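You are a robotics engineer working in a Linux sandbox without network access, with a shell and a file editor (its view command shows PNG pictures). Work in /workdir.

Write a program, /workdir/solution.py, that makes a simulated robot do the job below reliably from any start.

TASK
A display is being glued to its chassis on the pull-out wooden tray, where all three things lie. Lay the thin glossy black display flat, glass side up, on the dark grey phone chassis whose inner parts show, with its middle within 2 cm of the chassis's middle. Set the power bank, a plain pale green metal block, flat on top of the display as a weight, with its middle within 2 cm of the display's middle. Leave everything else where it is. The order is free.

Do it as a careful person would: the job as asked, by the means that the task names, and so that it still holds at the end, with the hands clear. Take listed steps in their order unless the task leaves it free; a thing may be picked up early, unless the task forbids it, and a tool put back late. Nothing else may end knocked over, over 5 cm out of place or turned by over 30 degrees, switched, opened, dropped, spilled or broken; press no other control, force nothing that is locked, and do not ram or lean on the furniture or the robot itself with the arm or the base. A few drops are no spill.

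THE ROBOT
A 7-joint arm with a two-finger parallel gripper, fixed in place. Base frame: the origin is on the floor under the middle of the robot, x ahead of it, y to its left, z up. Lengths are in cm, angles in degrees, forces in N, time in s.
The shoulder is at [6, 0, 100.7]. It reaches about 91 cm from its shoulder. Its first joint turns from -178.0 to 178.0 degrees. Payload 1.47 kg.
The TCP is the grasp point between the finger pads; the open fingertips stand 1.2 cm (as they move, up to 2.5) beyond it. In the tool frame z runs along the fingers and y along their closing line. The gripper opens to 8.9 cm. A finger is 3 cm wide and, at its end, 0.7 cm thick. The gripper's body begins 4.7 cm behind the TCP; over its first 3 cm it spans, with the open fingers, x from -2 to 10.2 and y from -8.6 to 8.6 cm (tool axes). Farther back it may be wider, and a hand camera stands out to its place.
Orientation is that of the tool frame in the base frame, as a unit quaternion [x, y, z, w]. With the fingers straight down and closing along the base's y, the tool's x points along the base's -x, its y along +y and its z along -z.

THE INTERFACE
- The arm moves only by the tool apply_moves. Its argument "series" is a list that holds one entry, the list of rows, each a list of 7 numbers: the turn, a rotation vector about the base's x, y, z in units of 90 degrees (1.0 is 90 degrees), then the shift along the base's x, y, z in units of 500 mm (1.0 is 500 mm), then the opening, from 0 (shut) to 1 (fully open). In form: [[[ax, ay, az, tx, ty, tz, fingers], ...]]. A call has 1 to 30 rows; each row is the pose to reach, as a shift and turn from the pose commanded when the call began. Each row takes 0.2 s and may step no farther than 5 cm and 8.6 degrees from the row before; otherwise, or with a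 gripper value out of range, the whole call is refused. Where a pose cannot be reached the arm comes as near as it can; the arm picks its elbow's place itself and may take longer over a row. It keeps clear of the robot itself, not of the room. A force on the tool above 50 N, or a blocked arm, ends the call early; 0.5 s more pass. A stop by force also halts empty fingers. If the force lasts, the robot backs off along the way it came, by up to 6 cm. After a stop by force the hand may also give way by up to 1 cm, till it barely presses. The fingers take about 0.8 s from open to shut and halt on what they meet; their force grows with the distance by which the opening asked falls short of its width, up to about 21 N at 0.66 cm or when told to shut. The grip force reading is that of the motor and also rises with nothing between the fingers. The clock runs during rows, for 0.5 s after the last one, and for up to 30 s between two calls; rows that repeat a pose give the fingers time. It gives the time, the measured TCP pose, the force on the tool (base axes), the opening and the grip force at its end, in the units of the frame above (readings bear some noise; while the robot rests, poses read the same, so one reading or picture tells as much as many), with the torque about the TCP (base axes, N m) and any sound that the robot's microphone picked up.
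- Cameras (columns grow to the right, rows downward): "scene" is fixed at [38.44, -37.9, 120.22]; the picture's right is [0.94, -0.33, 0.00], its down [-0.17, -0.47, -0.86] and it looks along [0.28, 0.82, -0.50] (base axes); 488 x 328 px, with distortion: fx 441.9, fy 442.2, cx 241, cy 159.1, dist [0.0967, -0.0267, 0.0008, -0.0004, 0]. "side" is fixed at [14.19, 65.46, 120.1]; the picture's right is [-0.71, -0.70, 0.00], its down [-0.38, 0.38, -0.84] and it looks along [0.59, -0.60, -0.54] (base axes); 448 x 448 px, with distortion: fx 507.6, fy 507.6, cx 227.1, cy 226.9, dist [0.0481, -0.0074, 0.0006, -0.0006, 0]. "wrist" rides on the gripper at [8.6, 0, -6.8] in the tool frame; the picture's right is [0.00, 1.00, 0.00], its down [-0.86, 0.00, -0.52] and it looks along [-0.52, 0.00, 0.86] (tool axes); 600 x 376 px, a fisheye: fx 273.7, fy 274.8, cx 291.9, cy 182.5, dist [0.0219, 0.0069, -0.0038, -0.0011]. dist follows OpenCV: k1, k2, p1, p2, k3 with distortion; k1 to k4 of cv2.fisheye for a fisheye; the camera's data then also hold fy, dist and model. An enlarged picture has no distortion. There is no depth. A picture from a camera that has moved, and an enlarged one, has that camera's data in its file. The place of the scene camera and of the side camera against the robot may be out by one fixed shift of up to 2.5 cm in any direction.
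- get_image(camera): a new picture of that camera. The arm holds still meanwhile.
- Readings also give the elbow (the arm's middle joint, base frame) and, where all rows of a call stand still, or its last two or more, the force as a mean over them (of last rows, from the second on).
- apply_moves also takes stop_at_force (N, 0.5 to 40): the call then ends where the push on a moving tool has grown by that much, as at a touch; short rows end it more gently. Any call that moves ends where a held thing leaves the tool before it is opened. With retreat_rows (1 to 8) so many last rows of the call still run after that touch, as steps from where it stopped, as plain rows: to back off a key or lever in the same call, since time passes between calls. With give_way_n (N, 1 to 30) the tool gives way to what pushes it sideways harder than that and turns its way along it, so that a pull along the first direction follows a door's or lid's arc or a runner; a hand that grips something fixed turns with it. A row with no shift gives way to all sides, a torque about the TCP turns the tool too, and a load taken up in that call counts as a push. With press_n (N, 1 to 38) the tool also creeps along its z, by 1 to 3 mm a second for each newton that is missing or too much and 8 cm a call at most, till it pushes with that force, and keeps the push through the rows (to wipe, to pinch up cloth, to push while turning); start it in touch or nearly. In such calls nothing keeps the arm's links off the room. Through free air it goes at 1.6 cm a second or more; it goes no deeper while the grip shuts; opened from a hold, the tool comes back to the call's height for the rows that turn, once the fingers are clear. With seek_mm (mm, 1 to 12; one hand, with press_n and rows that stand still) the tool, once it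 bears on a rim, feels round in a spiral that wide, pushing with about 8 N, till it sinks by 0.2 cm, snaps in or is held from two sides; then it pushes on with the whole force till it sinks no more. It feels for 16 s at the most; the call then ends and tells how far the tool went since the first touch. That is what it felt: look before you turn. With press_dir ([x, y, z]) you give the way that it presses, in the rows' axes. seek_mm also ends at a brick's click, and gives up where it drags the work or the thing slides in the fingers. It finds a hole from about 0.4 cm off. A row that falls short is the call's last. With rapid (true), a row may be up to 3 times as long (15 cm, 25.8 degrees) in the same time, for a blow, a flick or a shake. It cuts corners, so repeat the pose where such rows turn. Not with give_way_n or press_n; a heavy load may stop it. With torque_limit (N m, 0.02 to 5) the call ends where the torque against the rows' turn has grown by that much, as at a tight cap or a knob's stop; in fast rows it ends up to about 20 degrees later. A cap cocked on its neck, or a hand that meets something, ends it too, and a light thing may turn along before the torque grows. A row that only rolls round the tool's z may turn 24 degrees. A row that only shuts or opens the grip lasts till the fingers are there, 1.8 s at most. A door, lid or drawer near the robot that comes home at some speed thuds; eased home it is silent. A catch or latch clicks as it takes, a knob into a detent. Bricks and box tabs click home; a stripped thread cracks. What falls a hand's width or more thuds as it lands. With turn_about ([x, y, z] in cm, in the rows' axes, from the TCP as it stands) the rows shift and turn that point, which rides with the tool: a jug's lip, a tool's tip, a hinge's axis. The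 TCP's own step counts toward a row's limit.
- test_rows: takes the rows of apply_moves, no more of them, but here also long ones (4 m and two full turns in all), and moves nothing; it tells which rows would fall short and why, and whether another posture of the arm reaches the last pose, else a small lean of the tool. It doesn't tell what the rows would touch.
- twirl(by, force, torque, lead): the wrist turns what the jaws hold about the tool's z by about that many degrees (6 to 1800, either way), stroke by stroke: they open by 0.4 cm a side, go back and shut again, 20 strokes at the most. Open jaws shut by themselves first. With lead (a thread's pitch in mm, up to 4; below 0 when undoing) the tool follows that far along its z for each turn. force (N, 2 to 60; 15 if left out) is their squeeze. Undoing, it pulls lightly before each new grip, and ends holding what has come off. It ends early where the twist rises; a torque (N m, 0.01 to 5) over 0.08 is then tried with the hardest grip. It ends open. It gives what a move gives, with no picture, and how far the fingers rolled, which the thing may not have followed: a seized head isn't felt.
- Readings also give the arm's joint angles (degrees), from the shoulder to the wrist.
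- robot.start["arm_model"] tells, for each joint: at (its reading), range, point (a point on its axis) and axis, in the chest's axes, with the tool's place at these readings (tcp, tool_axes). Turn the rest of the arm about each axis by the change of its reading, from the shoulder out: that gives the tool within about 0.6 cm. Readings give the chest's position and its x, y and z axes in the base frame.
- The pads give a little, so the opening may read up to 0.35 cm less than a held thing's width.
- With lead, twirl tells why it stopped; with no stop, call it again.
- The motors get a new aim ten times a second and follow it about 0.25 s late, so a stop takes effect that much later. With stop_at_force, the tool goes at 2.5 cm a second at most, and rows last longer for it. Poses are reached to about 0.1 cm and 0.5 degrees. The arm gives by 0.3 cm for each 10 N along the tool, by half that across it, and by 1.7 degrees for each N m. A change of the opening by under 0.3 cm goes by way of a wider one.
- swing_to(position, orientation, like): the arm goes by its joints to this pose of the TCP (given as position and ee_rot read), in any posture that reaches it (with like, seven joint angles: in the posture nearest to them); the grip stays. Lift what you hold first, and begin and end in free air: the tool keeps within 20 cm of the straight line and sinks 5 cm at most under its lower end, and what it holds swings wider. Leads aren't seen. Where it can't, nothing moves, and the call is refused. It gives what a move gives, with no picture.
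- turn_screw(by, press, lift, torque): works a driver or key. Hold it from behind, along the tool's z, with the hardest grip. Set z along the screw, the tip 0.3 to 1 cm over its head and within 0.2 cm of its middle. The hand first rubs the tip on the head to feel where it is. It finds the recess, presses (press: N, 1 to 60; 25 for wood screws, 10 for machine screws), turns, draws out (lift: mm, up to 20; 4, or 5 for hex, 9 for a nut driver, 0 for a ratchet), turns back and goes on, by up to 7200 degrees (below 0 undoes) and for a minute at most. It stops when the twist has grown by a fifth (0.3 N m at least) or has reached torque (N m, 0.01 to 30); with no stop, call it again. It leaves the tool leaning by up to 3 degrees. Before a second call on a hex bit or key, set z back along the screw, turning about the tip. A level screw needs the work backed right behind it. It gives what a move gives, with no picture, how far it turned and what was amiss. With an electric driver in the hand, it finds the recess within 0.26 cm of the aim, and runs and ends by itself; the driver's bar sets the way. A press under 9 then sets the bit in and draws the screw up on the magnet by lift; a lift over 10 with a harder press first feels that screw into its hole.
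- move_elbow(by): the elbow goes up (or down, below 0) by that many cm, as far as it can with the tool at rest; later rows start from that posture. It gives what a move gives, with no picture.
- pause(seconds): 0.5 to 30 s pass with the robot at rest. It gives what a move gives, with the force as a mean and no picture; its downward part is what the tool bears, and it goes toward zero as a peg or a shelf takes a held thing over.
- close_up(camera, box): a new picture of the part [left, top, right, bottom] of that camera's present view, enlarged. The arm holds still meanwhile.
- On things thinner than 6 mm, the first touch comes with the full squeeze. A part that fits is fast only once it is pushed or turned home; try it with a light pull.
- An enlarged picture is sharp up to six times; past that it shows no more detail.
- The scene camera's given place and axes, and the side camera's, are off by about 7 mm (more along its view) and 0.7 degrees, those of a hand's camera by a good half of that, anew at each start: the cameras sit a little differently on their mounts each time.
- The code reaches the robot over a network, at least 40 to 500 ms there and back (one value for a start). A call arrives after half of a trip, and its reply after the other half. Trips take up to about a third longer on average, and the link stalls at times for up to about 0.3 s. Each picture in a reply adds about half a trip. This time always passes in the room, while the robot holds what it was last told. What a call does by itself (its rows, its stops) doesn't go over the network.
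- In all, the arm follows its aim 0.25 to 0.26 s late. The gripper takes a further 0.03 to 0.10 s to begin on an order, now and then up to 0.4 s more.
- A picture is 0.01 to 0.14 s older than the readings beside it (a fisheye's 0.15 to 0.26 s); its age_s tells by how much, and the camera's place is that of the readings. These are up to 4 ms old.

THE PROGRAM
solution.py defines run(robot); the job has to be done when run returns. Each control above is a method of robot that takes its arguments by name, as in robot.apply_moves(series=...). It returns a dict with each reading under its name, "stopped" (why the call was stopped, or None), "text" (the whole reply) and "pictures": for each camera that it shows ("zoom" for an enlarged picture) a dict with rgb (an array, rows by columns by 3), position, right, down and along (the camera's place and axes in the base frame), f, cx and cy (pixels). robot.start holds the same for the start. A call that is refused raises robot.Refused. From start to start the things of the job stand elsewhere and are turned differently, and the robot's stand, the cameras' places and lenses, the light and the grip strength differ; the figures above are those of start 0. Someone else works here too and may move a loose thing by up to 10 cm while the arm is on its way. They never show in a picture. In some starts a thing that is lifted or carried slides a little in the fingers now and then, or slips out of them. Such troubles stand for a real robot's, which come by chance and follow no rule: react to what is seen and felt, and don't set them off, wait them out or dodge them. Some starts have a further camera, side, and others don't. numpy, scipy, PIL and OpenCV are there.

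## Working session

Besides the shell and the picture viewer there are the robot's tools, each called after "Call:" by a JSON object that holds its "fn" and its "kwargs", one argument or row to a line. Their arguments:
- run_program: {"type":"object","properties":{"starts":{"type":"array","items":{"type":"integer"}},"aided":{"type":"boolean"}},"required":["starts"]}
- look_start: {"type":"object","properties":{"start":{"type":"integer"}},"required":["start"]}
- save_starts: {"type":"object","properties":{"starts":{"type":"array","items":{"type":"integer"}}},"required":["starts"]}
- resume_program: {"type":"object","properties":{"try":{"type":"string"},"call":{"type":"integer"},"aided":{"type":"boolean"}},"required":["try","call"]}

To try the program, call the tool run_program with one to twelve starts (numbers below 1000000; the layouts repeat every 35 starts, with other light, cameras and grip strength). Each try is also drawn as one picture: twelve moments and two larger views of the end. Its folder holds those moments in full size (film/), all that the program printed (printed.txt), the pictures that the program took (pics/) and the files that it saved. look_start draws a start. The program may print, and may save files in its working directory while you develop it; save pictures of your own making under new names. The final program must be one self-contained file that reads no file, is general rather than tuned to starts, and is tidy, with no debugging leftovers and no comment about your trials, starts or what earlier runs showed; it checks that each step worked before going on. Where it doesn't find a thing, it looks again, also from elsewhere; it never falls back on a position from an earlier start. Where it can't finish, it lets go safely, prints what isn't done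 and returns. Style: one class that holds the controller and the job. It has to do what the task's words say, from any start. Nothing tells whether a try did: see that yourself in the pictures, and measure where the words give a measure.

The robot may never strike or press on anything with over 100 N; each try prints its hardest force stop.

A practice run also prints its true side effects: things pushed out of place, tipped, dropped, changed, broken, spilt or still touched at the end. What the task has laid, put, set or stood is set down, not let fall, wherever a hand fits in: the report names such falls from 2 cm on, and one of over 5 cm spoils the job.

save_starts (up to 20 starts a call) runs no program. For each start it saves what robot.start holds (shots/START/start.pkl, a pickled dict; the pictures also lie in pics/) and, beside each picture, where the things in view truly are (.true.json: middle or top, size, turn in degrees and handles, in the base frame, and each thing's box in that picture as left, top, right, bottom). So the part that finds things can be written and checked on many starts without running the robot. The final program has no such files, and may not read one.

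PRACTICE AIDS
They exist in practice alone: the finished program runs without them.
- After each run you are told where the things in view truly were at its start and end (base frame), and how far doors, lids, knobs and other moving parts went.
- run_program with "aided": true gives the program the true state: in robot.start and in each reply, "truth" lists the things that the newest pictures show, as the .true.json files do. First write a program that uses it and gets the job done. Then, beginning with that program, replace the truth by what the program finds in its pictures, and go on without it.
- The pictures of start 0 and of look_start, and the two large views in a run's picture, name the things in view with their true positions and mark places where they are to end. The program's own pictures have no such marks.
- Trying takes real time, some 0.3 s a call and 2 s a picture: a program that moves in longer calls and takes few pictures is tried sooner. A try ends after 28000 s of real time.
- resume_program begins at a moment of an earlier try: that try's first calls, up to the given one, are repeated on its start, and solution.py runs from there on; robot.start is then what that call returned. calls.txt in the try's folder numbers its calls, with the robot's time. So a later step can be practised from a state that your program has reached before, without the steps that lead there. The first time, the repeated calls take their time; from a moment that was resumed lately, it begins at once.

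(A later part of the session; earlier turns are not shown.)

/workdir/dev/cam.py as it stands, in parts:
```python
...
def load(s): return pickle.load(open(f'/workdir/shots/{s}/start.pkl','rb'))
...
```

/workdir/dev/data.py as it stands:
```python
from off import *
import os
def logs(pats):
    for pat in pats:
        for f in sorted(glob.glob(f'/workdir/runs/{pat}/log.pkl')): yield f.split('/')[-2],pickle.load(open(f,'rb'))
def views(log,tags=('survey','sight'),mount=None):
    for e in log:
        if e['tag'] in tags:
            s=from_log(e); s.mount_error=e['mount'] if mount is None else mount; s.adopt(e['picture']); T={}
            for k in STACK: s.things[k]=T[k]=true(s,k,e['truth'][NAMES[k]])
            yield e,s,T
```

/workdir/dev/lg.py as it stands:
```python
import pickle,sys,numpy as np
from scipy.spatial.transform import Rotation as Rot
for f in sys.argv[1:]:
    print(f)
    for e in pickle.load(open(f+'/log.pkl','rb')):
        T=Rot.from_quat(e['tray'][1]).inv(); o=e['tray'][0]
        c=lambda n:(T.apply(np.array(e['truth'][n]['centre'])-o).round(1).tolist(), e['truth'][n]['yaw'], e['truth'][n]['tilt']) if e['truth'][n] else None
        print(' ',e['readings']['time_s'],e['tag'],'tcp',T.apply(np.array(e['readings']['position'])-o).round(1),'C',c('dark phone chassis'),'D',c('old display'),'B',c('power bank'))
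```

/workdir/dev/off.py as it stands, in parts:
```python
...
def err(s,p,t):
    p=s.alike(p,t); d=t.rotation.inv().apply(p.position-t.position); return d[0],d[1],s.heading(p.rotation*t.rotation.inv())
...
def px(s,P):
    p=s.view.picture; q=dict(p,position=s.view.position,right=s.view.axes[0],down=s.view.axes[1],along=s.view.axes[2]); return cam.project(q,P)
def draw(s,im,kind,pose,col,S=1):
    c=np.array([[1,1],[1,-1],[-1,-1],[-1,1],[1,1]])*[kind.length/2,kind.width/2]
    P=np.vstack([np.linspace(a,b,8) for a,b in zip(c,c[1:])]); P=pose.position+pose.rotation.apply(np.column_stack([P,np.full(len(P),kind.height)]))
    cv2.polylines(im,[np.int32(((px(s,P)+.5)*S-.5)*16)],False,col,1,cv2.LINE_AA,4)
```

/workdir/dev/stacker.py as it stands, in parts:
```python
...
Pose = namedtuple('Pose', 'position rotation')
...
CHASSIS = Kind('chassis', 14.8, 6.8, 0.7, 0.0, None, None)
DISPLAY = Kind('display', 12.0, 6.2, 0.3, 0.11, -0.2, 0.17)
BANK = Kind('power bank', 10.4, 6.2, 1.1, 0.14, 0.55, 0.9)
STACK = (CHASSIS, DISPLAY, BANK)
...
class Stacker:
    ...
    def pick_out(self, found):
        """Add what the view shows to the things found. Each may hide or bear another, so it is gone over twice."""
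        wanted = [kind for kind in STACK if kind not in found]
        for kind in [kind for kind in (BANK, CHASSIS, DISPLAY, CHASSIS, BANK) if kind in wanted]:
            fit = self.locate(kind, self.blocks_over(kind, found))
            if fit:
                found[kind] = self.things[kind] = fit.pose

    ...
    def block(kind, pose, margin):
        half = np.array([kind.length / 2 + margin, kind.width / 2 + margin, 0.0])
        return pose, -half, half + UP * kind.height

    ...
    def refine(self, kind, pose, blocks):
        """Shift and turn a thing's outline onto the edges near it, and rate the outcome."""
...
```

Call:
{"fn": "run_program", "kwargs": {
  "starts": [1,4,6,7,10,12,13,15,16,17,19],
  "aided": true
}}

```text
start 1: the program ran to its end; ended at 326 s after 156 calls; force stops 0; side effects: none; picture: runs/011_start1/film.png
truly, at the start (base frame, cm): old display middle [42.6, 43.7, 67.1], turned -45.0 degrees; dark phone chassis middle [46.7, 31.1, 67.3], turned 45.0 degrees; power bank middle [63.7, 14.4, 67.5], turned -45.0 degrees; rubber band middle [52.6, 35.4, 67.1]; flex connector middle [55.1, 52.1, 78.1], turned 35.0 degrees; metal bracket middle [56.0, 32.9, 67.1], turned -100.0 degrees; scrap antenna bezel middle [50.3, 61.3, 78.7], turned -162.0 degrees; small parts bag middle [57.5, 37.7, 67.3]; new display middle [56.2, 44.1, 67.1], turned -52.0 degrees; red opening pick middle [56.7, 57.3, 78.0], turned -8.0 degrees; stickered sliding door middle [68.6, 32.4, 88.0], slid to 0.0 (shut 27.0, open 0.0)
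truly, at the end (base frame, cm): old display middle [46.6, 31.2, 67.8], turned 45.0 degrees; dark phone chassis middle [47.0, 31.6, 67.3], turned 45.0 degrees; power bank middle [46.6, 31.2, 68.5], turned 46.0 degrees; stickered sliding door middle [68.6, 32.4, 88.0], slid to 0.0 (shut 27.0, open 0.0); inner sliding door middle [69.3, 33.8, 88.0], slid to 0.0 (shut 36.0, open 0.0); rubber band middle [52.6, 35.4, 67.1]; metal bracket middle [56.0, 32.9, 67.1], turned -100.0 degrees; small parts bag middle [57.2, 37.5, 67.3]; flex connector middle [55.1, 52.1, 78.1], turned 35.0 degrees; display backing plate middle [63.0, 32.7, 67.0], turned -15.0 degrees; pull-out tray middle [59.6, 39.4, 66.3], slid to 20.0 (shut 0.0, open 20.0); new display middle [56.2, 44.1, 67.1], turned -52.0 degrees; yellow cleaning cloth middle [58.7, 46.1, 67.9]; red opening pick middle [56.7, 57.3, 78.0], turned -8.0 degrees; clear box lid middle [73.0, 29.1, 70.6], turned -76.0 degrees; clear parts box middle [73.0, 29.1, 68.7], turned -76.0 degrees
truly, parts that move: stickered sliding door slides from 270 (shut) to 0 (open) mm: 0 at the start, 0 to 0 on the way, 0 at the end; inner sliding door slides from 360 (shut) to 0 (open) mm: 0 at the start, 0 to 0 on the way, 0 at the end; pull-out tray slides from 0 (shut) to 200 (open) mm: 200 at the start, 200 to 200 on the way, 200 at the end; switch board rocker turns from -9 (shut) to 9 (open) degrees: -9 at the start, -9 to -9 on the way, -9 at the end; grey wicket flap turns from 0 (shut) to 88 (open) degrees: 0 at the start, 0 to 0 on the way, 0 at the end
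44s grasp disp [11.2, 13.2, 0.0] 0 [0.0, 0.0, 0.2, 0.0] lvl 0.02 op 6.2
52s    stop [5.8 3.9 4.1] stopped in row 30: the held thing left the tool; the command 5.28
Trouble: the display slipped out of the fingers.
79s grasp disp [7.3, 8.2, 0.7] 90 [2.3, 0.0, -0.2, 0.0] lvl -0.51 op 6.19
83s    stop [5.1 3.7 3.5] stopped in row 9: the held thing left the tool; the commande 5.29
Trouble: the display slipped out of the fingers.
112s grasp disp [6.4, 5.3, 0.7] 90 [0.0, 0.0, 0.2, 0.0] lvl 0.02 op 6.21
113s    stop [6.4 5.3 3.8] stopped in row 2: the held thing left the tool; the commande 5.28
Trouble: the display slipped out of the fingers.
140s grasp disp [7.0, 5.3, 0.7] 92 [5.4, 0.0, -0.2, 0.0] lvl -0.59 op 6.22
154s    set display 0.45
Trouble: the chassis is no longer where it was.
178s grasp disp [7.0, 5.3, 0.7] 92 [0.0, 0.0, 0.2, 0.0] lvl 0.01 op 6.19
220s grasp powe [6.7, -28.6, 0.0] 0 [0.0, 0.0, 0.6, 0.0] lvl 0.29 op 6.2
225s    stop [  6.1 -14.9   4.2] stopped in row 12: the held thing left the tool; the command 5.27
Trouble: the power bank slipped out of the fingers.
249s grasp powe [6.2, -21.4, 0.0] 0 [0.0, 0.0, 0.6, 0.0] lvl 0.19 op 6.19
254s    stop [  6.1 -12.6   4.4] stopped in row 14: the held thing left the tool; the command 5.27
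Trouble: the power bank slipped out of the fingers.
278s grasp powe [6.0, -12.8, 0.0] 5 [0.0, 0.0, 0.6, 0.0] lvl 0.27 op 6.19
284s    stop [  6.1 -12.7   4.4] stopped in row 17: the held thing left the tool; the command 5.29
Trouble: the power bank slipped out of the fingers.
309s grasp powe [6.6, -12.8, 0.0] 66 [0.0, 0.0, 0.6, 0.0] lvl 0.23 op 6.18
Done: the display lies on the chassis, with the power bank on top.
326s RESULT d-c [-0.4 -0.4  0.5] b-d [0.  0.  0.7] tilt [0, 0] level 66.99 cpu 56

start 4: the program ran to its end; ended at 110 s after 50 calls; force stops 0; side effects: none; picture: runs/011_start4/film.png
truly, at the start (base frame, cm): old display middle [51.5, 52.8, 67.1], turned -45.0 degrees; dark phone chassis middle [60.8, 31.1, 67.3], turned 45.0 degrees; power bank middle [82.0, 14.1, 67.5], turned -45.0 degrees; metal bracket middle [70.1, 32.9, 67.1], turned -100.0 degrees; rubber band middle [66.7, 35.4, 67.1]; stickered sliding door middle [82.7, 32.4, 88.0], slid to 0.0 (shut 27.0, open 0.0); inner sliding door middle [83.5, 33.8, 88.0], slid to 0.0 (shut 36.0, open 0.0); small parts bag middle [71.6, 37.7, 67.3]; display backing plate middle [77.2, 32.6, 67.0], turned -15.0 degrees; pull-out tray middle [73.7, 39.4, 66.3], slid to 20.0 (shut 0.0, open 20.0); camera module middle [85.6, 27.1, 67.6], turned -15.0 degrees; camera module middle [84.4, 29.8, 67.6], turned -45.0 degrees; clear box lid middle [87.2, 29.1, 70.6], turned -76.0 degrees; new display middle [70.4, 44.1, 67.1], turned -52.0 degrees; clear parts box middle [87.2, 29.1, 68.7], turned -76.0 degrees
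truly, at the end (base frame, cm): old display middle [60.4, 31.2, 67.8], turned 45.0 degrees; dark phone chassis middle [60.8, 31.1, 67.3], turned 45.0 degrees; power bank middle [60.0, 31.4, 68.5], turned 45.0 degrees; stickered sliding door middle [82.7, 32.4, 88.0], slid to 0.0 (shut 27.0, open 0.0); inner sliding door middle [83.5, 33.8, 88.0], slid to 0.0 (shut 36.0, open 0.0); rubber band middle [66.7, 35.4, 67.1]; metal bracket middle [70.1, 32.9, 67.1], turned -100.0 degrees; flex connector middle [69.2, 52.1, 78.1], turned 34.0 degrees; small parts bag middle [71.6, 37.7, 67.3]; display backing plate middle [77.2, 32.6, 67.0], turned -15.0 degrees; new display middle [70.4, 44.1, 67.1], turned -52.0 degrees; pull-out tray middle [73.7, 39.4, 66.3], slid to 20.0 (shut 0.0, open 20.0); yellow cleaning cloth middle [72.9, 46.1, 67.9]; red opening pick middle [70.8, 57.3, 78.0], turned -8.0 degrees; camera module middle [84.4, 29.8, 67.6], turned -45.0 degrees; clear box lid middle [87.2, 29.1, 70.6], turned -76.0 degrees
truly, parts that move: stickered sliding door slides from 270 (shut) to 0 (open) mm: 0 at the start, 0 to 0 on the way, 0 at the end; inner sliding door slides from 360 (shut) to 0 (open) mm: 0 at the start, 0 to 0 on the way, 0 at the end; pull-out tray slides from 0 (shut) to 200 (open) mm: 200 at the start, 200 to 200 on the way, 200 at the end; switch board rocker turns from -9 (shut) to 9 (open) degrees: -9 at the start, -9 to -9 on the way, -9 at the end
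46s grasp disp [14.1, 22.6, 0.0] 0 [-0.8, 0.0, 0.2, 0.0] lvl 0.07 op 6.22
87s grasp powe [7.9, -26.3, 0.0] 0 [-2.9, 0.0, 0.6, 20.0] lvl 0.18 op 6.19
Done: the display lies on the chassis, with the power bank on top.
110s RESULT d-c [-0.4  0.1  0.5] b-d [-0.4  0.2  0.7] tilt [0, 0] level 66.98 cpu 16

start 6: the program ran to its end; ended at 218 s after 93 calls; force stops 0; side effects: none; picture: runs/011_start6/film.png
truly, at the start (base frame, cm): old display middle [43.1, 53.5, 67.1], turned -45.0 degrees; dark phone chassis middle [53.7, 31.1, 67.3], turned 45.0 degrees; power bank middle [78.6, 11.6, 67.5], turned -45.0 degrees; rubber band middle [59.6, 35.4, 67.1]; flex connector middle [62.2, 52.1, 78.1], turned 34.0 degrees; metal bracket middle [63.1, 32.9, 67.1], turned -100.0 degrees; scrap antenna bezel middle [57.4, 61.3, 78.7], turned -162.0 degrees; small parts bag middle [64.6, 37.7, 67.3]; new display middle [63.3, 44.1, 67.1], turned -52.0 degrees; red opening pick middle [63.8, 57.3, 78.0], turned -8.0 degrees; yellow cleaning cloth middle [65.8, 46.1, 67.9]; flip cover middle [54.7, 61.9, 67.6], turned -52.0 degrees; pull-out tray middle [66.7, 39.4, 66.3], slid to 20.0 (shut 0.0, open 20.0); switch board rocker middle [39.5, 71.9, 71.5], turned to -9.0 degrees (shut -9.0, open 9.0); phone case middle [60.3, 63.5, 78.2], turned -55.0 degrees; stickered sliding door middle [75.6, 32.4, 88.0], slid to 0.0 (shut 27.0, open 0.0)
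truly, at the end (base frame, cm): old display middle [53.7, 31.5, 67.8], turned 47.0 degrees; dark phone chassis middle [53.7, 31.1, 67.3], turned 45.0 degrees; power bank middle [53.5, 31.7, 68.5], turned 46.0 degrees; stickered sliding door middle [75.6, 32.4, 88.0], slid to 0.0 (shut 27.0, open 0.0); inner sliding door middle [76.4, 33.8, 88.0], slid to 0.0 (shut 36.0, open 0.0); rubber band middle [59.6, 35.4, 67.1]; metal bracket middle [63.1, 32.9, 67.1], turned -100.0 degrees; small parts bag middle [64.1, 37.4, 67.3]; flex connector middle [62.2, 52.1, 78.1], turned 34.0 degrees; display backing plate middle [69.8, 32.8, 67.0], turned -15.0 degrees; new display middle [63.3, 44.1, 67.1], turned -52.0 degrees; pull-out tray middle [66.7, 39.4, 66.3], slid to 20.0 (shut 0.0, open 20.0); yellow cleaning cloth middle [65.8, 46.1, 67.9]; red opening pick middle [63.8, 57.3, 78.0], turned -8.0 degrees; camera module middle [77.4, 29.8, 67.6], turned -45.0 degrees; clear box lid middle [80.1, 29.1, 70.6], turned -76.0 degrees
truly, parts that move: pull-out tray slides from 0 (shut) to 200 (open) mm: 200 at the start, 200 to 200 on the way, 200 at the end; switch board rocker turns from -9 (shut) to 9 (open) degrees: -9 at the start, -9 to -9 on the way, -9 at the end; stickered sliding door slides from 270 (shut) to 0 (open) mm: 0 at the start, 0 to 0 on the way, 0 at the end; inner sliding door slides from 360 (shut) to 0 (open) mm: 0 at the start, 0 to 0 on the way, 0 at the end; grey wicket flap turns from 0 (shut) to 88 (open) degrees: 0 at the start, 0 to 0 on the way, 0 at the end
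49s grasp disp [13.7, 24.1, 0.0] 0 [0.0, 0.0, 0.2, 0.0] lvl 0.01 op 6.19
60s    stop [5.2 1.  4. ] stopped in row 10: the held thing left the tool; the command 5.24
Trouble: the display slipped out of the fingers.
87s grasp powe [8.6, -30.6, 0.0] 0 [0.0, 0.0, 0.6, 16.0] lvl 0.82 op 6.21
93s    stop [  7.8 -12.6   5.3] stopped in row 18: the held thing left the tool; the command 5.22
Trouble: the power bank slipped out of the fingers.
121s grasp powe [7.0, -12.2, 0.0] 17 [0.0, 0.0, 0.6, 0.0] lvl 0.16 op 6.21
Trouble: the power bank slipped out of the fingers.
149s grasp powe [7.0, -12.4, 0.0] 19 [1.5, 0.0, 0.6, 8.0] lvl 0.15 op 6.17
Trouble: the chassis is no longer where it was.
197s grasp powe [7.0, -12.3, 0.0] 19 [0.0, 0.0, 0.6, 0.0] lvl 0.14 op 6.18
Done: the display lies on the chassis, with the power bank on top.
217s RESULT d-c [0.  0.4 0.5] b-d [-0.2  0.2  0.7] tilt [0, 0] level 67.0 cpu 30

start 7: the program ran to its end; ended at 222 s after 113 calls; force stops 0; side effects: none; picture: runs/011_start7/film.png
truly, at the start (base frame, cm): old display middle [44.9, 44.6, 67.1], turned -45.0 degrees; dark phone chassis middle [50.6, 32.2, 67.3], turned -134.0 degrees; power bank middle [70.4, 17.0, 67.5], turned -45.0 degrees; rubber band middle [59.6, 35.4, 67.1]; metal bracket middle [63.1, 32.9, 67.1], turned -100.0 degrees; small parts bag middle [64.5, 37.7, 67.3]; stickered sliding door middle [75.6, 32.4, 88.0], slid to 0.0 (shut 27.0, open 0.0); new display middle [63.3, 44.1, 67.1], turned -52.0 degrees; inner sliding door middle [76.4, 33.9, 88.0], slid to 0.0 (shut 36.0, open 0.0); flex connector middle [62.2, 52.1, 78.1], turned 35.0 degrees; display backing plate middle [70.1, 32.6, 67.0], turned -15.0 degrees; pull-out tray middle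 [66.6, 39.4, 66.3], slid to 20.0 (shut 0.0, open 20.0); yellow cleaning cloth middle [65.8, 46.1, 67.9]; scrap antenna bezel middle [57.3, 61.3, 78.7], turned -162.0 degrees
truly, at the end (base frame, cm): old display middle [50.9, 32.6, 67.8], turned 45.0 degrees; dark phone chassis middle [50.7, 32.4, 67.3], turned -135.0 degrees; power bank middle [51.0, 32.6, 68.5], turned 46.0 degrees; stickered sliding door middle [75.6, 32.4, 88.0], slid to 0.0 (shut 27.0, open 0.0); inner sliding door middle [76.4, 33.9, 88.0], slid to 0.0 (shut 36.0, open 0.0); rubber band middle [59.6, 35.4, 67.1]; metal bracket middle [63.1, 32.9, 67.1], turned -100.0 degrees; small parts bag middle [64.5, 37.7, 67.3]; flex connector middle [62.2, 52.1, 78.1], turned 35.0 degrees; display backing plate middle [70.1, 32.6, 67.0], turned -15.0 degrees; pull-out tray middle [66.6, 39.4, 66.3], slid to 20.0 (shut 0.0, open 20.0); new display middle [63.3, 44.1, 67.1], turned -52.0 degrees; yellow cleaning cloth middle [65.8, 46.1, 67.9]; red opening pick middle [63.7, 57.3, 78.0], turned -8.0 degrees; camera module middle [77.3, 29.9, 67.6], turned -45.0 degrees; clear box lid middle [80.1, 29.1, 70.6], turned -76.0 degrees
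truly, parts that move: stickered sliding door slides from 270 (shut) to 0 (open) mm: 0 at the start, 0 to 0 on the way, 0 at the end; inner sliding door slides from 360 (shut) to 0 (open) mm: 0 at the start, 0 to 0 on the way, 0 at the end; pull-out tray slides from 0 (shut) to 200 (open) mm: 200 at the start, 199.9 to 200 on the way, 200 at the end; switch board rocker turns from -9 (shut) to 9 (open) degrees: -9 at the start, -9 to -9 on the way, -9 at the end
34s sight disp(-2.0,-2.0,-3)
53s grasp disp [13.5, 24.0, 0.0] 7 [0.0, 0.0, 0.2, 0.0] lvl 0.02 op 6.19
60s    stop [ 7.6 17.7  4. ] stopped in row 27: the held thing left the tool; the command 5.29
Trouble: the display slipped out of the fingers.
86s grasp disp [7.6, 18.1, 0.0] 88 [0.0, 0.0, 0.2, 0.0] lvl 0.02 op 6.17
Trouble: the display slipped out of the fingers.
112s grasp disp [7.3, 18.1, 0.0] 88 [-3.1, 0.0, 0.2, 0.0] lvl 0.05 op 6.17
Trouble: the display slipped out of the fingers.
146s grasp disp [5.8, 4.3, 0.7] 91 [0.0, 0.0, 0.2, 0.0] lvl 0.0 op 6.2
Trouble: the display slipped out of the fingers.
172s grasp disp [5.7, 4.3, 0.7] 90 [-3.1, 0.0, 0.2, 0.0] lvl 0.0 op 6.27
202s grasp powe [6.9, -20.2, 0.0] 0 [0.0, 0.0, 0.6, 0.0] lvl 0.17 op 6.19
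218s    set power bank 0.57
221s survey 1 chas(0.2,-0.3,0) disp(-0.1,1.2,0) powe(-0.0,0.2,-0)
Done: the display lies on the chassis, with the power bank on top.
221s RESULT d-c [0.2 0.2 0.5] b-d [0.1 0.  0.7] tilt [0, 0] level 66.99 cpu 44

start 10: the program ran to its end; ended at 99 s after 50 calls; force stops 0; side effects: none; picture: runs/011_start10/film.png
truly, at the start (base frame, cm): old display middle [47.5, 42.4, 67.1], turned -45.0 degrees; dark phone chassis middle [50.2, 27.6, 67.3], turned 45.0 degrees; power bank middle [66.4, 14.4, 67.5], turned -45.0 degrees; stickered sliding door middle [72.1, 28.9, 88.0], slid to 0.0 (shut 27.0, open 0.0); inner sliding door middle [72.9, 30.3, 88.0], slid to 0.0 (shut 36.0, open 0.0); metal bracket middle [59.5, 29.4, 67.1], turned -100.0 degrees; camera module middle [75.0, 23.5, 67.6], turned -15.0 degrees; clear box lid middle [76.6, 25.5, 70.6], turned -76.0 degrees; display backing plate middle [66.6, 29.1, 67.0], turned -15.0 degrees; rubber band middle [56.1, 31.9, 67.1]; packing tape roll middle [83.2, 18.9, 69.2], turned -55.0 degrees; clear parts box middle [76.6, 25.5, 68.7], turned -76.0 degrees
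truly, at the end (base frame, cm): old display middle [49.7, 27.6, 67.8], turned 45.0 degrees; dark phone chassis middle [50.2, 27.6, 67.3], turned 45.0 degrees; power bank middle [49.5, 27.9, 68.5], turned 45.0 degrees; stickered sliding door middle [72.1, 28.9, 88.0], slid to 0.0 (shut 27.0, open 0.0); inner sliding door middle [72.9, 30.3, 88.0], slid to 0.0 (shut 36.0, open 0.0); rubber band middle [56.1, 31.9, 67.1]; metal bracket middle [59.5, 29.4, 67.1], turned -100.0 degrees; small parts bag middle [61.0, 34.2, 67.3]; flex connector middle [58.6, 48.6, 78.1], turned 34.0 degrees; display backing plate middle [66.6, 29.1, 67.0], turned -15.0 degrees; new display middle [59.8, 40.5, 67.1], turned -52.0 degrees; pull-out tray middle [63.1, 35.9, 66.3], slid to 20.0 (shut 0.0, open 20.0); yellow cleaning cloth middle [62.3, 42.6, 67.9]; red opening pick middle [60.2, 53.8, 78.0], turned -8.0 degrees; clear box lid middle [76.6, 25.5, 70.6], turned -76.0 degrees; camera module middle [75.0, 23.5, 67.6], turned -15.0 degrees
truly, parts that move: stickered sliding door slides from 270 (shut) to 0 (open) mm: 0 at the start, 0 to 0 on the way, 0 at the end; inner sliding door slides from 360 (shut) to 0 (open) mm: 0 at the start, 0 to 0 on the way, 0 at the end; pull-out tray slides from 0 (shut) to 200 (open) mm: 200 at the start, 200 to 200 on the way, 200 at the end; switch board rocker turns from -9 (shut) to 9 (open) degrees: -9 at the start, -9 to -9 on the way, -9 at the end
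42s grasp disp [13.8, 13.4, 0.0] 0 [0.0, 0.0, 0.2, 0.0] lvl 0.08 op 6.21
79s grasp powe [7.2, -19.8, 0.0] 0 [0.0, 0.0, 0.6, 0.0] lvl 0.21 op 6.2
Done: the display lies on the chassis, with the power bank on top.
99s RESULT d-c [-0.5  0.   0.5] b-d [-0.2  0.3  0.7] tilt [0, 0] level 66.97 cpu 16

start 12: the program ran to its end; ended at 99 s after 50 calls; force stops 0; side effects: none; picture: runs/011_start12/film.png
truly, at the start (base frame, cm): old display middle [54.1, 48.4, 67.1], turned -45.0 degrees; dark phone chassis middle [60.8, 31.1, 67.3], turned 45.0 degrees; power bank middle [80.9, 16.0, 67.5], turned -45.0 degrees
truly, at the end (base frame, cm): old display middle [60.5, 31.0, 67.8], turned 46.0 degrees; dark phone chassis middle [60.8, 31.1, 67.3], turned 45.0 degrees; power bank middle [60.3, 31.1, 68.5], turned 46.0 degrees; stickered sliding door middle [82.7, 32.4, 88.0], slid to 0.0 (shut 27.0, open 0.0); inner sliding door middle [83.5, 33.9, 88.0], slid to 0.0 (shut 36.0, open 0.0); rubber band middle [66.7, 35.4, 67.1]; metal bracket middle [70.1, 32.9, 67.1], turned -100.0 degrees; small parts bag middle [71.5, 37.6, 67.3]; flex connector middle [69.2, 52.1, 78.1], turned 35.0 degrees; display backing plate middle [77.2, 32.6, 67.0], turned -15.0 degrees; pull-out tray middle [73.7, 39.4, 66.3], slid to 20.0 (shut 0.0, open 20.0); new display middle [70.4, 44.1, 67.1], turned -52.0 degrees; yellow cleaning cloth middle [72.9, 46.1, 67.9]; red opening pick middle [70.8, 57.3, 78.0], turned -8.0 degrees; camera module middle [84.4, 29.9, 67.6], turned -45.0 degrees; clear box lid middle [87.2, 29.1, 70.6], turned -76.0 degrees
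truly, parts that move: stickered sliding door slides from 270 (shut) to 0 (open) mm: 0 at the start, 0 to 0 on the way, 0 at the end; inner sliding door slides from 360 (shut) to 0 (open) mm: 0 at the start, 0 to 0 on the way, 0 at the end; pull-out tray slides from 0 (shut) to 200 (open) mm: 200 at the start, 200 to 200 on the way, 200 at the end
42s grasp disp [12.9, 18.0, 0.0] 0 [0.0, 0.0, 0.2, 0.0] lvl 0.06 op 6.19
78s grasp powe [8.5, -23.8, 0.0] 0 [-1.9, 0.0, 0.6, 20.0] lvl 0.28 op 6.22
Done: the display lies on the chassis, with the power bank on top.
99s RESULT d-c [-0.3 -0.1  0.5] b-d [-0.2  0.1  0.7] tilt [0, 0] level 66.97 cpu 16

start 13: the program ran to its end; ended at 110 s after 50 calls; force stops 0; side effects: none; picture: runs/011_start13/film.png
truly, at the start (base frame, cm): old display middle [45.6, 44.6, 67.1], turned -45.0 degrees; dark phone chassis middle [50.2, 27.6, 67.3], turned 45.0 degrees; power bank middle [70.1, 12.1, 67.5], turned -45.0 degrees; flex connector middle [58.6, 48.6, 78.1], turned 34.0 degrees; stickered sliding door middle [72.1, 28.9, 88.0], slid to 0.0 (shut 27.0, open 0.0); inner sliding door middle [72.9, 30.3, 88.0], slid to 0.0 (shut 36.0, open 0.0); rubber band middle [56.1, 31.9, 67.1]; metal bracket middle [59.5, 29.4, 67.1], turned -100.0 degrees; small parts bag middle [61.0, 34.2, 67.3]; scrap antenna bezel middle [53.8, 57.8, 78.7], turned -162.0 degrees; red opening pick middle [60.2, 53.8, 78.0], turned -8.0 degrees; new display middle [59.8, 40.5, 67.1], turned -52.0 degrees; yellow cleaning cloth middle [62.3, 42.6, 67.9]; pull-out tray middle [63.1, 35.9, 66.3], slid to 20.0 (shut 0.0, open 20.0); speaker module middle [59.3, 58.0, 78.7], turned 2.0 degrees; phone case middle [56.7, 59.9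, 78.2], turned -55.0 degrees
truly, at the end (base frame, cm): old display middle [50.1, 27.6, 67.8], turned 45.0 degrees; dark phone chassis middle [50.2, 27.6, 67.3], turned 45.0 degrees; power bank middle [49.9, 27.8, 68.5], turned 45.0 degrees; stickered sliding door middle [72.1, 28.9, 88.0], slid to 0.0 (shut 27.0, open 0.0); inner sliding door middle [72.9, 30.3, 88.0], slid to 0.0 (shut 36.0, open 0.0); rubber band middle [56.1, 31.9, 67.1]; metal bracket middle [59.5, 29.4, 67.1], turned -100.0 degrees; small parts bag middle [60.9, 34.0, 67.3]; flex connector middle [58.6, 48.6, 78.1], turned 34.0 degrees; display backing plate middle [66.6, 29.1, 67.0], turned -15.0 degrees; pull-out tray middle [63.1, 35.9, 66.3], slid to 20.0 (shut 0.0, open 20.0); new display middle [59.8, 40.5, 67.1], turned -52.0 degrees; yellow cleaning cloth middle [62.3, 42.6, 67.9]; red opening pick middle [60.2, 53.8, 78.0], turned -8.0 degrees; clear box lid middle [76.6, 25.5, 70.6], turned -76.0 degrees; scrap antenna bezel middle [53.8, 57.8, 78.7], turned -162.0 degrees
truly, parts that move: stickered sliding door slides from 270 (shut) to 0 (open) mm: 0 at the start, 0 to 0 on the way, 0 at the end; inner sliding door slides from 360 (shut) to 0 (open) mm: 0 at the start, 0 to 0 on the way, 0 at the end; pull-out tray slides from 0 (shut) to 200 (open) mm: 200 at the start, 200 to 200 on the way, 200 at the end
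46s grasp disp [13.9, 16.7, 0.0] 0 [0.0, 0.0, 0.2, 0.0] lvl 0.06 op 6.2
88s grasp powe [8.2, -23.7, 0.0] 0 [0.0, 0.0, 0.6, 0.0] lvl 0.22 op 6.22
Done: the display lies on the chassis, with the power bank on top.
110s RESULT d-c [-0.1  0.   0.5] b-d [-0.2  0.2  0.7] tilt [0, 0] level 66.97 cpu 17

start 15: the program ran to its end; ended at 104 s after 50 calls; force stops 0; side effects: none; picture: runs/011_start15/film.png
truly, at the start (base frame, cm): old display middle [55.6, 50.7, 67.1], turned -45.0 degrees; dark phone chassis middle [57.3, 34.7, 67.3], turned 45.0 degrees; power bank middle [78.8, 19.5, 67.5], turned -45.0 degrees
truly, at the end (base frame, cm): old display middle [57.0, 34.6, 67.8], turned 45.0 degrees; dark phone chassis middle [57.3, 34.7, 67.3], turned 45.0 degrees; power bank middle [56.7, 34.8, 68.5], turned 45.0 degrees; stickered sliding door middle [79.2, 36.0, 88.0], slid to 0.0 (shut 27.0, open 0.0); inner sliding door middle [79.9, 37.4, 88.0], slid to 0.0 (shut 36.0, open 0.0); rubber band middle [63.2, 39.0, 67.1]; metal bracket middle [66.6, 36.5, 67.1], turned -100.0 degrees; small parts bag middle [68.1, 41.3, 67.3]; flex connector middle [65.7, 55.6, 78.1], turned 35.0 degrees; display backing plate middle [73.6, 36.2, 67.0], turned -15.0 degrees; pull-out tray middle [70.2, 43.0, 66.3], slid to 20.0 (shut 0.0, open 20.0); new display middle [66.8, 47.6, 67.1], turned -52.0 degrees; yellow cleaning cloth middle [69.3, 49.7, 67.9]; red opening pick middle [67.3, 60.9, 78.0], turned -8.0 degrees; camera module middle [80.9, 33.4, 67.6], turned -45.0 degrees; clear box lid middle [83.6, 32.7, 70.6], turned -76.0 degrees
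truly, parts that move: stickered sliding door slides from 270 (shut) to 0 (open) mm: 0 at the start, 0 to 0 on the way, 0 at the end; inner sliding door slides from 360 (shut) to 0 (open) mm: 0 at the start, 0 to 0 on the way, 0 at the end; pull-out tray slides from 0 (shut) to 200 (open) mm: 200 at the start, 200 to 200 on the way, 200 at the end; switch board rocker turns from -9 (shut) to 9 (open) degrees: -9 at the start, -9 to -9 on the way, -9 at the end
43s grasp disp [15.3, 13.7, 0.0] 0 [-1.6, 0.0, 0.2, 0.0] lvl 0.05 op 6.17
83s grasp powe [9.5, -24.7, 0.0] 0 [0.0, 0.0, 0.6, 20.0] lvl 0.23 op 6.19
Done: the display lies on the chassis, with the power bank on top.
104s RESULT d-c [-0.3 -0.1  0.5] b-d [-0.3  0.2  0.7] tilt [0, 0] level 66.98 cpu 16

start 16: the program ran to its end; ended at 104 s after 50 calls; force stops 0; side effects: none; picture: runs/011_start16/film.png
truly, at the start (base frame, cm): old display middle [49.8, 51.2, 67.1], turned -45.0 degrees; dark phone chassis middle [50.2, 34.7, 67.3], turned 45.0 degrees; power bank middle [66.2, 18.9, 67.5], turned -45.0 degrees
truly, at the end (base frame, cm): old display middle [50.0, 34.8, 67.8], turned 45.0 degrees; dark phone chassis middle [50.2, 34.7, 67.3], turned 45.0 degrees; power bank middle [49.9, 35.0, 68.5], turned 45.0 degrees; stickered sliding door middle [72.1, 36.0, 88.0], slid to 0.0 (shut 27.0, open 0.0); inner sliding door middle [72.9, 37.4, 88.0], slid to 0.0 (shut 36.0, open 0.0); rubber band middle [56.1, 39.0, 67.1]; metal bracket middle [59.5, 36.5, 67.1], turned -100.0 degrees; small parts bag middle [60.9, 41.2, 67.3]; flex connector middle [58.6, 55.6, 78.1], turned 35.0 degrees; display backing plate middle [66.5, 36.2, 67.0], turned -15.0 degrees; pull-out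 tray middle [63.1, 43.0, 66.3], slid to 20.0 (shut 0.0, open 20.0); new display middle [59.8, 47.6, 67.1], turned -52.0 degrees; yellow cleaning cloth middle [62.3, 49.7, 67.9]; red opening pick middle [60.2, 60.9, 78.0], turned -8.0 degrees; camera module middle [73.8, 33.4, 67.6], turned -45.0 degrees; clear box lid middle [76.6, 32.7, 70.6], turned -76.0 degrees
truly, parts that move: stickered sliding door slides from 270 (shut) to 0 (open) mm: 0 at the start, 0 to 0 on the way, 0 at the end; inner sliding door slides from 360 (shut) to 0 (open) mm: 0 at the start, 0 to 0 on the way, 0 at the end; pull-out tray slides from 0 (shut) to 200 (open) mm: 200 at the start, 200 to 200 on the way, 200 at the end; switch board rocker turns from -9 (shut) to 9 (open) degrees: -9 at the start, -9 to -9 on the way, -9 at the end
43s grasp disp [16.1, 13.4, 0.0] 0 [-3.1, 0.0, 0.2, 0.0] lvl 0.02 op 6.21
83s grasp powe [5.2, -21.2, 0.0] 0 [0.0, 0.0, 0.6, 0.0] lvl 0.14 op 6.23
Done: the display lies on the chassis, with the power bank on top.
104s RESULT d-c [-0.2  0.1  0.5] b-d [-0.1  0.2  0.7] tilt [0, 0] level 66.99 cpu 16

start 17: the program ran to its end; ended at 141 s after 63 calls; force stops 0; side effects: none; picture: runs/011_start17/film.png
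truly, at the start (base frame, cm): old display middle [41.7, 41.5, 67.1], turned -45.0 degrees; dark phone chassis middle [50.2, 27.6, 67.3], turned 45.0 degrees; power bank middle [67.6, 12.8, 67.5], turned -45.0 degrees; switch board rocker middle [36.0, 68.4, 71.5], turned to -9.0 degrees (shut -9.0, open 9.0); purple charger middle [36.6, 67.7, 66.5], turned 111.0 degrees; keypad phone middle [38.0, 73.4, 78.7], turned -41.0 degrees; scrap antenna bezel middle [53.8, 57.8, 78.7], turned -162.0 degrees; silver phone chassis middle [45.5, 70.1, 80.2], turned -44.0 degrees; cracked phone middle [45.6, 69.8, 78.7], turned -45.0 degrees; teal phone chassis middle [46.3, 70.0, 79.5], turned -47.0 degrees; loose display middle [48.0, 68.6, 78.1], turned -44.0 degrees; flex connector middle [58.6, 48.6, 78.1], turned 35.0 degrees
truly, at the end (base frame, cm): old display middle [50.0, 28.0, 67.8], turned 47.0 degrees; dark phone chassis middle [50.2, 27.6, 67.3], turned 45.0 degrees; power bank middle [49.9, 28.2, 68.5], turned 46.0 degrees; stickered sliding door middle [72.1, 28.9, 88.0], slid to 0.0 (shut 27.0, open 0.0); inner sliding door middle [72.9, 30.3, 88.0], slid to 0.0 (shut 36.0, open 0.0); rubber band middle [56.1, 31.9, 67.1]; metal bracket middle [59.5, 29.4, 67.1], turned -100.0 degrees; small parts bag middle [60.9, 34.1, 67.3]; flex connector middle [58.6, 48.6, 78.1], turned 35.0 degrees; display backing plate middle [66.6, 29.1, 67.0], turned -15.0 degrees; pull-out tray middle [63.1, 35.9, 66.3], slid to 20.0 (shut 0.0, open 20.0); new display middle [59.8, 40.6, 67.1], turned -52.0 degrees; yellow cleaning cloth middle [62.3, 42.6, 67.9]; red opening pick middle [60.2, 53.8, 78.0], turned -8.0 degrees; clear box lid middle [76.6, 25.6, 70.6],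 turned -76.0 degrees; scrap antenna bezel middle [53.8, 57.8, 78.7], turned -162.0 degrees
truly, parts that move: switch board rocker turns from -9 (shut) to 9 (open) degrees: -9 at the start, -9 to -9 on the way, -9 at the end; stickered sliding door slides from 270 (shut) to 0 (open) mm: 0 at the start, 0 to 0 on the way, 0 at the end; inner sliding door slides from 360 (shut) to 0 (open) mm: 0 at the start, 0 to 0 on the way, 0 at the end; pull-out tray slides from 0 (shut) to 200 (open) mm: 200 at the start, 200 to 200 on the way, 200 at the end
47s grasp disp [9.0, 17.2, 0.0] 0 [0.0, 0.0, 0.2, 0.0] lvl 0.07 op 6.19
Trouble: the display slipped out of the fingers.
76s grasp disp [8.8, 17.3, 0.0] 0 [-3.1, 0.0, 0.2, 0.0] lvl 0.06 op 6.19
Trouble: the display slipped out of the fingers.
117s grasp powe [6.9, -21.4, 0.0] 0 [0.0, 0.0, 0.6, 0.0] lvl 0.26 op 6.18
140s survey 1 chas(0.0,0.3,1) disp(0.2,0.7,-1) powe(0.1,0.2,-0)
Done: the display lies on the chassis, with the power bank on top.
140s RESULT d-c [-0.2  0.4  0.5] b-d [-0.1  0.2  0.7] tilt [0, 0] level 66.96 cpu 23

start 19: the program ran to its end; ended at 99 s after 50 calls; force stops 0; side effects: none; picture: runs/011_start19/film.png
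truly, at the start (base frame, cm): old display middle [55.3, 48.5, 67.1], turned -45.0 degrees; dark phone chassis middle [53.7, 31.1, 67.3], turned 45.0 degrees; power bank middle [76.0, 15.3, 67.5], turned -45.0 degrees; rubber band middle [59.6, 35.4, 67.1]; flex connector middle [62.2, 52.1, 78.1], turned 34.0 degrees; scrap antenna bezel middle [57.4, 61.3, 78.7], turned -162.0 degrees; metal bracket middle [63.1, 32.9, 67.1], turned -100.0 degrees; new display middle [63.3, 44.1, 67.1], turned -52.0 degrees; small parts bag middle [64.6, 37.7, 67.3]; switch board rocker middle [39.5, 71.9, 71.5], turned to -9.0 degrees (shut -9.0, open 9.0); phone case middle [60.3, 63.5, 78.2], turned -55.0 degrees; flip cover middle [54.7, 61.9, 67.6], turned -52.0 degrees; yellow cleaning cloth middle [66.2, 46.1, 68.0]; pull-out tray middle [66.7, 39.4, 66.3], slid to 20.0 (shut 0.0, open 20.0); silver phone chassis middle [49.0, 73.7, 80.2], turned -44.0 degrees; cracked phone middle [49.2, 73.3, 78.7], turned -45.0 degrees
truly, at the end (base frame, cm): old display middle [53.2, 31.4, 67.8], turned 44.0 degrees; dark phone chassis middle [53.7, 31.1, 67.3], turned 45.0 degrees; power bank middle [53.0, 31.5, 68.5], turned 44.0 degrees; stickered sliding door middle [75.6, 32.4, 88.0], slid to 0.0 (shut 27.0, open 0.0); inner sliding door middle [76.4, 33.8, 88.0], slid to 0.0 (shut 36.0, open 0.0); rubber band middle [59.6, 35.4, 67.1]; metal bracket middle [63.1, 32.9, 67.1], turned -100.0 degrees; small parts bag middle [64.5, 37.6, 67.3]; flex connector middle [62.2, 52.1, 78.1], turned 34.0 degrees; display backing plate middle [70.1, 32.6, 67.0], turned -15.0 degrees; pull-out tray middle [66.7, 39.4, 66.3], slid to 20.0 (shut 0.0, open 20.0); new display middle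 [63.3, 44.1, 67.1], turned -52.0 degrees; yellow cleaning cloth middle [65.8, 46.1, 67.9]; red opening pick middle [63.8, 57.3, 78.0], turned -8.0 degrees; camera module middle [77.4, 29.9, 67.6], turned -45.0 degrees; clear box lid middle [80.1, 29.1, 70.6], turned -76.0 degrees
truly, parts that move: switch board rocker turns from -9 (shut) to 9 (open) degrees: -9 at the start, -9 to -9 on the way, -9 at the end; pull-out tray slides from 0 (shut) to 200 (open) mm: 200 at the start, 200 to 200 on the way, 200 at the end; stickered sliding door slides from 270 (shut) to 0 (open) mm: 0 at the start, 0 to 0 on the way, 0 at the end; inner sliding door slides from 360 (shut) to 0 (open) mm: 0 at the start, 0 to 0 on the way, 0 at the end
33s sight disp(-0.4,0.1,-0)
41s grasp disp [18.3, 12.9, 0.0] 0 [-4.7, 0.0, 0.2, 0.0] lvl 0.02 op 6.21
78s grasp powe [9.9, -25.2, 0.0] 0 [0.0, 0.0, 0.6, 12.0] lvl 0.36 op 6.2
95s    set power bank 0.55
Done: the display lies on the chassis, with the power bank on top.
98s RESULT d-c [-0.5  0.3  0.5] b-d [-0.2  0.1  0.7] tilt [0, 0] level 66.99 cpu 16
```

```bash
cd /workdir/dev && cat ../runs/007_start1/printed.txt | cut -c1-200 | head -20; python lg.py ../runs/011_start19 | tail -6;  python lg.py ../runs/011_start7 | tail -5; python lg.py ../runs/011_start17 | tail -13; tail -12 ../runs/011_start19/calls.txt
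```

```text
29s grasp display [11.22 11.81  0.  ] 0 [0. 0. 0. 0.] J [71.2, 44.0, -23.1, 102.4, 25.5, 38.8, 168.4]
37s    lvl 0.03 op 6.21 F [-0.4, 0.5, 0.4]
46s set down J [43.4, 33.8, -6.0, 118.0, 7.3, 28.5, 77.0] F [0.2, -0.9, -1.0]
64s grasp power bank [  5.42 -23.83   0.  ] 0 [0.   0.2  0.35 0.  ] J [30.1, 46.0, -18.3, 96.2, 19.8, 40.9, 136.9]
71s    lvl 0.11 op 6.18 F [-0.5, -0.4, 1.0]
82s set down J [37.8, 33.3, -0.3, 118.3, 0.0, 28.2, 82.4] F [-0.8, -0.3, -1.2]
Done: the display lies on the chassis, with the power bank on top.
92s RESULT d-c [0.  0.  0.5] b-d [0.  0.  0.7] tilt [0, 0] level 66.99 cpu 3
  50.1 chassis_stays tcp [ 5.  -3.   4.1] C ([5.3, 1.6, 0.3], 45.0, 0) D ([5.0, 2.1, 2.1], 44.0, 0) B ([10.0, -25.3, 0.5], -45.0, 0)
  60.5 survey tcp [ 2.5  0.2 24.9] C ([5.3, 1.6, 0.3], 45.0, 0) D ([5.2, 2.2, 0.8], 44.0, 0) B ([10.0, -25.3, 0.5], -45.0, 0)
  66.9 sight tcp [  9.7 -25.1  11.7] C ([5.3, 1.6, 0.3], 45.0, 0) D ([5.2, 2.2, 0.8], 44.0, 0) B ([10.0, -25.3, 0.5], -45.0, 0)
  71.4 sight tcp [ 10.4 -25.1   5. ] C ([5.3, 1.6, 0.3], 45.0, 0) D ([5.2, 2.2, 0.8], 44.0, 0) B ([10.0, -25.3, 0.5], -45.0, 0)
  89.0 chassis_stays tcp [4.9 3.3 4.5] C ([5.3, 1.6, 0.3], 45.0, 0) D ([5.2, 2.2, 0.8], 44.0, 0) B ([4.9, 2.5, 1.9], 44.0, 3)
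  98.3 survey tcp [ 2.5 -0.  25. ] C ([5.3, 1.6, 0.3], 45.0, 0) D ([5.2, 2.2, 0.8], 44.0, 0) B ([5.1, 2.4, 1.5], 44.0, 0)
  184.4 survey tcp [ 2.4  0.  25. ] C ([4.1, 4.6, 0.3], -135.0, 0) D ([4.4, 4.6, 0.8], 45.0, 0) B ([7.0, -20.2, 0.5], -45.0, 0)
  190.3 sight tcp [  6.9 -20.4  11.3] C ([4.1, 4.6, 0.3], -135.0, 0) D ([4.4, 4.6, 0.8], 45.0, 0) B ([7.0, -20.2, 0.5], -45.0, 0)
  194.8 sight tcp [  6.8 -20.4   5. ] C ([4.1, 4.6, 0.3], -135.0, 0) D ([4.4, 4.6, 0.8], 45.0, 0) B ([7.0, -20.2, 0.5], -45.0, 0)
  212.2 chassis_stays tcp [4.5 4.6 4.3] C ([4.1, 4.6, 0.3], -135.0, 0) D ([4.4, 4.6, 0.8], 45.0, 0) B ([4.5, 4.8, 1.9], 46.0, 1)
  221.4 survey tcp [ 2.5  0.2 24.9] C ([4.1, 4.6, 0.3], -135.0, 0) D ([4.4, 4.6, 0.8], 45.0, 0) B ([4.4, 4.6, 1.5], 46.0, 0)
  23.4 view_tray tcp [ 2.3 -0.  25. ] C ([4.8, 1.3, 0.3], 45.0, 0) D ([8.7, 17.1, 0.1], -45.0, 0) B ([6.6, -21.5, 0.5], -45.0, 0)
  26.7 survey tcp [ 2.6 -0.1 25. ] C ([5.3, 1.3, 0.3], 45.0, 0) D ([9.2, 17.1, 0.1], -45.0, 0) B ([7.1, -21.5, 0.5], -45.0, 0)
  32.4 sight tcp [ 9.  17.2 11. ] C ([5.3, 1.3, 0.3], 45.0, 0) D ([9.2, 17.1, 0.1], -45.0, 0) B ([7.1, -21.5, 0.5], -45.0, 0)
  38.1 sight tcp [ 9.  17.2  4.6] C ([5.3, 1.3, 0.3], 45.0, 0) D ([9.2, 17.1, 0.1], -45.0, 0) B ([7.1, -21.5, 0.5], -45.0, 0)
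  55.0 survey tcp [ 2.5 -0.  25.1] C ([5.3, 1.3, 0.3], 45.0, 0) D ([9.1, 17.3, 0.1], -45.0, 0) B ([7.1, -21.5, 0.5], -45.0, 0)
  61.3 sight tcp [ 5.8 17.4 11. ] C ([5.3, 1.3, 0.3], 45.0, 0) D ([9.1, 17.3, 0.1], -45.0, 0) B ([7.1, -21.5, 0.5], -45.0, 0)
  67.2 sight tcp [ 5.9 17.2  4.6] C ([5.3, 1.3, 0.3], 45.0, 0) D ([9.1, 17.3, 0.1], -45.0, 0) B ([7.1, -21.5, 0.5], -45.0, 0)
  85.9 chassis_stays tcp [ 5.1 -1.8  4. ] C ([5.3, 1.3, 0.3], 45.0, 0) D ([5.1, 1.5, 1.7], 45.0, 4) B ([7.1, -21.5, 0.5], -45.0, 0)
  97.2 survey tcp [ 2.5  0.1 25. ] C ([5.3, 1.3, 0.3], 45.0, 0) D ([5.5, 1.7, 0.8], 47.0, 0) B ([7.1, -21.5, 0.5], -45.0, 0)
  103.9 sight tcp [  6.9 -21.3  11.3] C ([5.3, 1.3, 0.3], 45.0, 0) D ([5.5, 1.7, 0.8], 47.0, 0) B ([7.1, -21.5, 0.5], -45.0, 0)
  109.0 sight tcp [  7.  -21.6   5. ] C ([5.3, 1.3, 0.3], 45.0, 0) D ([5.5, 1.7, 0.8], 47.0, 0) B ([7.1, -21.5, 0.5], -45.0, 0)
  128.2 chassis_stays tcp [5.6 1.8 4.4] C ([5.3, 1.3, 0.3], 45.0, 0) D ([5.5, 1.7, 0.8], 47.0, 0) B ([5.6, 2.1, 2.6], 46.0, 0)
  139.9 survey tcp [ 2.5  0.1 25. ] C ([5.3, 1.3, 0.3], 45.0, 0) D ([5.5, 1.7, 0.8], 47.0, 0) B ([5.6, 1.9, 1.5], 46.0, 0)
39 76.9 s apply_moves
40 78.5 s apply_moves
41 79.8 s apply_moves
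42 86.4 s apply_moves
43 89.0 s apply_moves
44 89.1 s get_image
45 90.6 s apply_moves
46 91.9 s apply_moves
47 93.3 s apply_moves
48 94.9 s apply_moves
49 98.3 s apply_moves
50 98.5 s get_image
```

```bash
cd /workdir/dev && cat > t_view.py <<'E'
# usage: t_view.py out.png run:time ...  -> crops round the chassis with truth (green) and fits (red/blue/yellow)
from data import *
tiles=[]
for a in sys.argv[2:]:
    r,t=a.split(':'); log=pickle.load(open(f'/workdir/runs/{r}/log.pkl','rb'))
    e=min(log,key=lambda e:abs(e['readings']['time_s']-float(t)))
    _,s,T=next(views([e],tags=(e['tag'],)))
    s.things={k:Pose(e['things'][k.name][0],Rotation.from_quat(e['things'][k.name][1])) for k in STACK if k.name in e['things']}
    S=2; im=cv2.resize(e['picture']['rgb'],None,fx=S,fy=S,interpolation=cv2.INTER_CUBIC); im=np.uint8(255*(im/255)**0.7); raw=im.copy()
    found={}; print(a,e['tag'],e['readings']['time_s'])
    if e['tag']=='chassis_stays':
        k=max((DISPLAY,BANK),key=lambda k:s.things[k].position[2]); b=[s.block(k,s.things[k],0.4)]
        f=s.refine(CHASSIS,s.things[CHASSIS],b); print('  held',k.name,'fit',round(f.score,2),round(f.visible,2),np.round(err(s,f.pose,T[CHASSIS]),2)); found={CHASSIS:f.pose,k:s.things[k]}
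    else:
        o=s.locate
        def loc(k,b=()):
            f=o(k,b); print('  ',k.name,f and (round(f.score,2),round(f.visible,2),np.round(err(s,f.pose,T[k]),2))); return f
        s.locate=loc; s.pick_out(found)
    for k,c in zip(STACK,((255,0,0),(255,255,0),(0,0,255))):
        if k in found: draw(s,im,k,found[k],c,S)
    if e['tag']=='survey':
        c=px(s,T[CHASSIS].position[None])[0]*S; x,y=int(np.clip(c[0]-150,0,900)),int(np.clip(c[1]-94,0,560)); 
        tiles.append(np.hstack([cv2.resize(i[y:y+188,x:x+300],(600,376),interpolation=cv2.INTER_CUBIC) for i in (raw,im)]))
    else: tiles.append(np.hstack([cv2.resize(i,(600,376),interpolation=cv2.INTER_AREA) for i in (raw,im)]))
cv2.imwrite(sys.argv[1],np.vstack(tiles)[...,::-1])
E
python lg.py ../runs/011_start1 | grep stays;python lg.py ../runs/011_start6 | grep stays; python lg.py ../runs/011_start7 | sed -n 7,11p; python t_view.py v.png 011_start7:221 011_start1:146 011_start6:160
```

```text
  143.6 chassis_stays tcp [5.3 6.7 3.7] C ([5.5, 1.5, 0.3], 45.0, 0) D ([5.2, 1.5, 2.1], 45.0, 0) B ([5.4, -22.4, 0.5], -45.0, 0)
  181.4 chassis_stays tcp [5.3 1.4 3.9] C ([5.9, 1.5, 0.3], 45.0, 0) D ([5.3, 1.5, 2.0], 45.0, 0) B ([5.4, -22.4, 0.5], -45.0, 0)
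  314.5 chassis_stays tcp [5.2 1.5 4.2] C ([5.9, 1.5, 0.3], 45.0, 0) D ([5.3, 1.5, 0.8], 45.0, 0) B ([5.2, 1.5, 2.4], 45.0, 1)
  156.9 chassis_stays tcp [5.5 3.9 4.5] C ([5.2, 0.8, 0.3], 45.0, 0) D ([5.5, 1.1, 0.8], 47.0, 0) B ([5.5, 1.2, 2.4], 45.0, 1)
  205.2 chassis_stays tcp [5.7 1.3 4.4] C ([5.2, 0.8, 0.3], 45.0, 0) D ([5.5, 1.1, 0.8], 47.0, 0) B ([5.8, 1.4, 2.5], 46.0, 1)
  23.5 survey tcp [ 2.6 -0.  25. ] C ([3.9, 4.6, 0.3], -134.0, 0) D ([8.6, 17.3, 0.1], -45.0, 0) B ([7.0, -20.2, 0.5], -45.0, 0)
  29.0 sight tcp [ 8.5 17.2 10.9] C ([3.9, 4.6, 0.3], -134.0, 0) D ([8.6, 17.3, 0.1], -45.0, 0) B ([7.0, -20.2, 0.5], -45.0, 0)
  34.2 sight tcp [ 8.3 17.4  4.5] C ([3.9, 4.6, 0.3], -134.0, 0) D ([13.6, 24.0, 0.1], -38.0, 0) B ([7.0, -20.2, 0.5], -45.0, 0)
  38.2 sight tcp [11.9 21.8 11. ] C ([3.9, 4.6, 0.3], -134.0, 0) D ([13.6, 24.0, 0.1], -38.0, 0) B ([7.0, -20.2, 0.5], -45.0, 0)
  40.5 sight tcp [13.6 24.  10.9] C ([3.9, 4.6, 0.3], -134.0, 0) D ([13.6, 24.0, 0.1], -38.0, 0) B ([7.0, -20.2, 0.5], -45.0, 0)
011_start7:221 survey 221.4
   power bank (np.float64(1.13), np.float64(1.0), array([-0.05,  0.24, -0.42]))
   chassis (np.float64(1.01), np.float64(0.79), array([ 0.19, -0.32,  0.18]))
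   display (np.float64(0.76), np.float64(0.75), array([-0.13,  1.25,  0.18]))
   chassis (np.float64(0.92), np.float64(0.56), array([ 0.19, -0.28,  0.18]))
   power bank (np.float64(1.13), np.float64(1.0), array([-0.05,  0.24, -0.03]))
011_start1:146 chassis_stays 143.6
  held display fit 0.5 0.0 [-0.1   0.21  0.34]
011_start6:160 chassis_stays 156.9
  held power bank fit 0.53 0.08 [ 0.14 -0.13  0.89]
```

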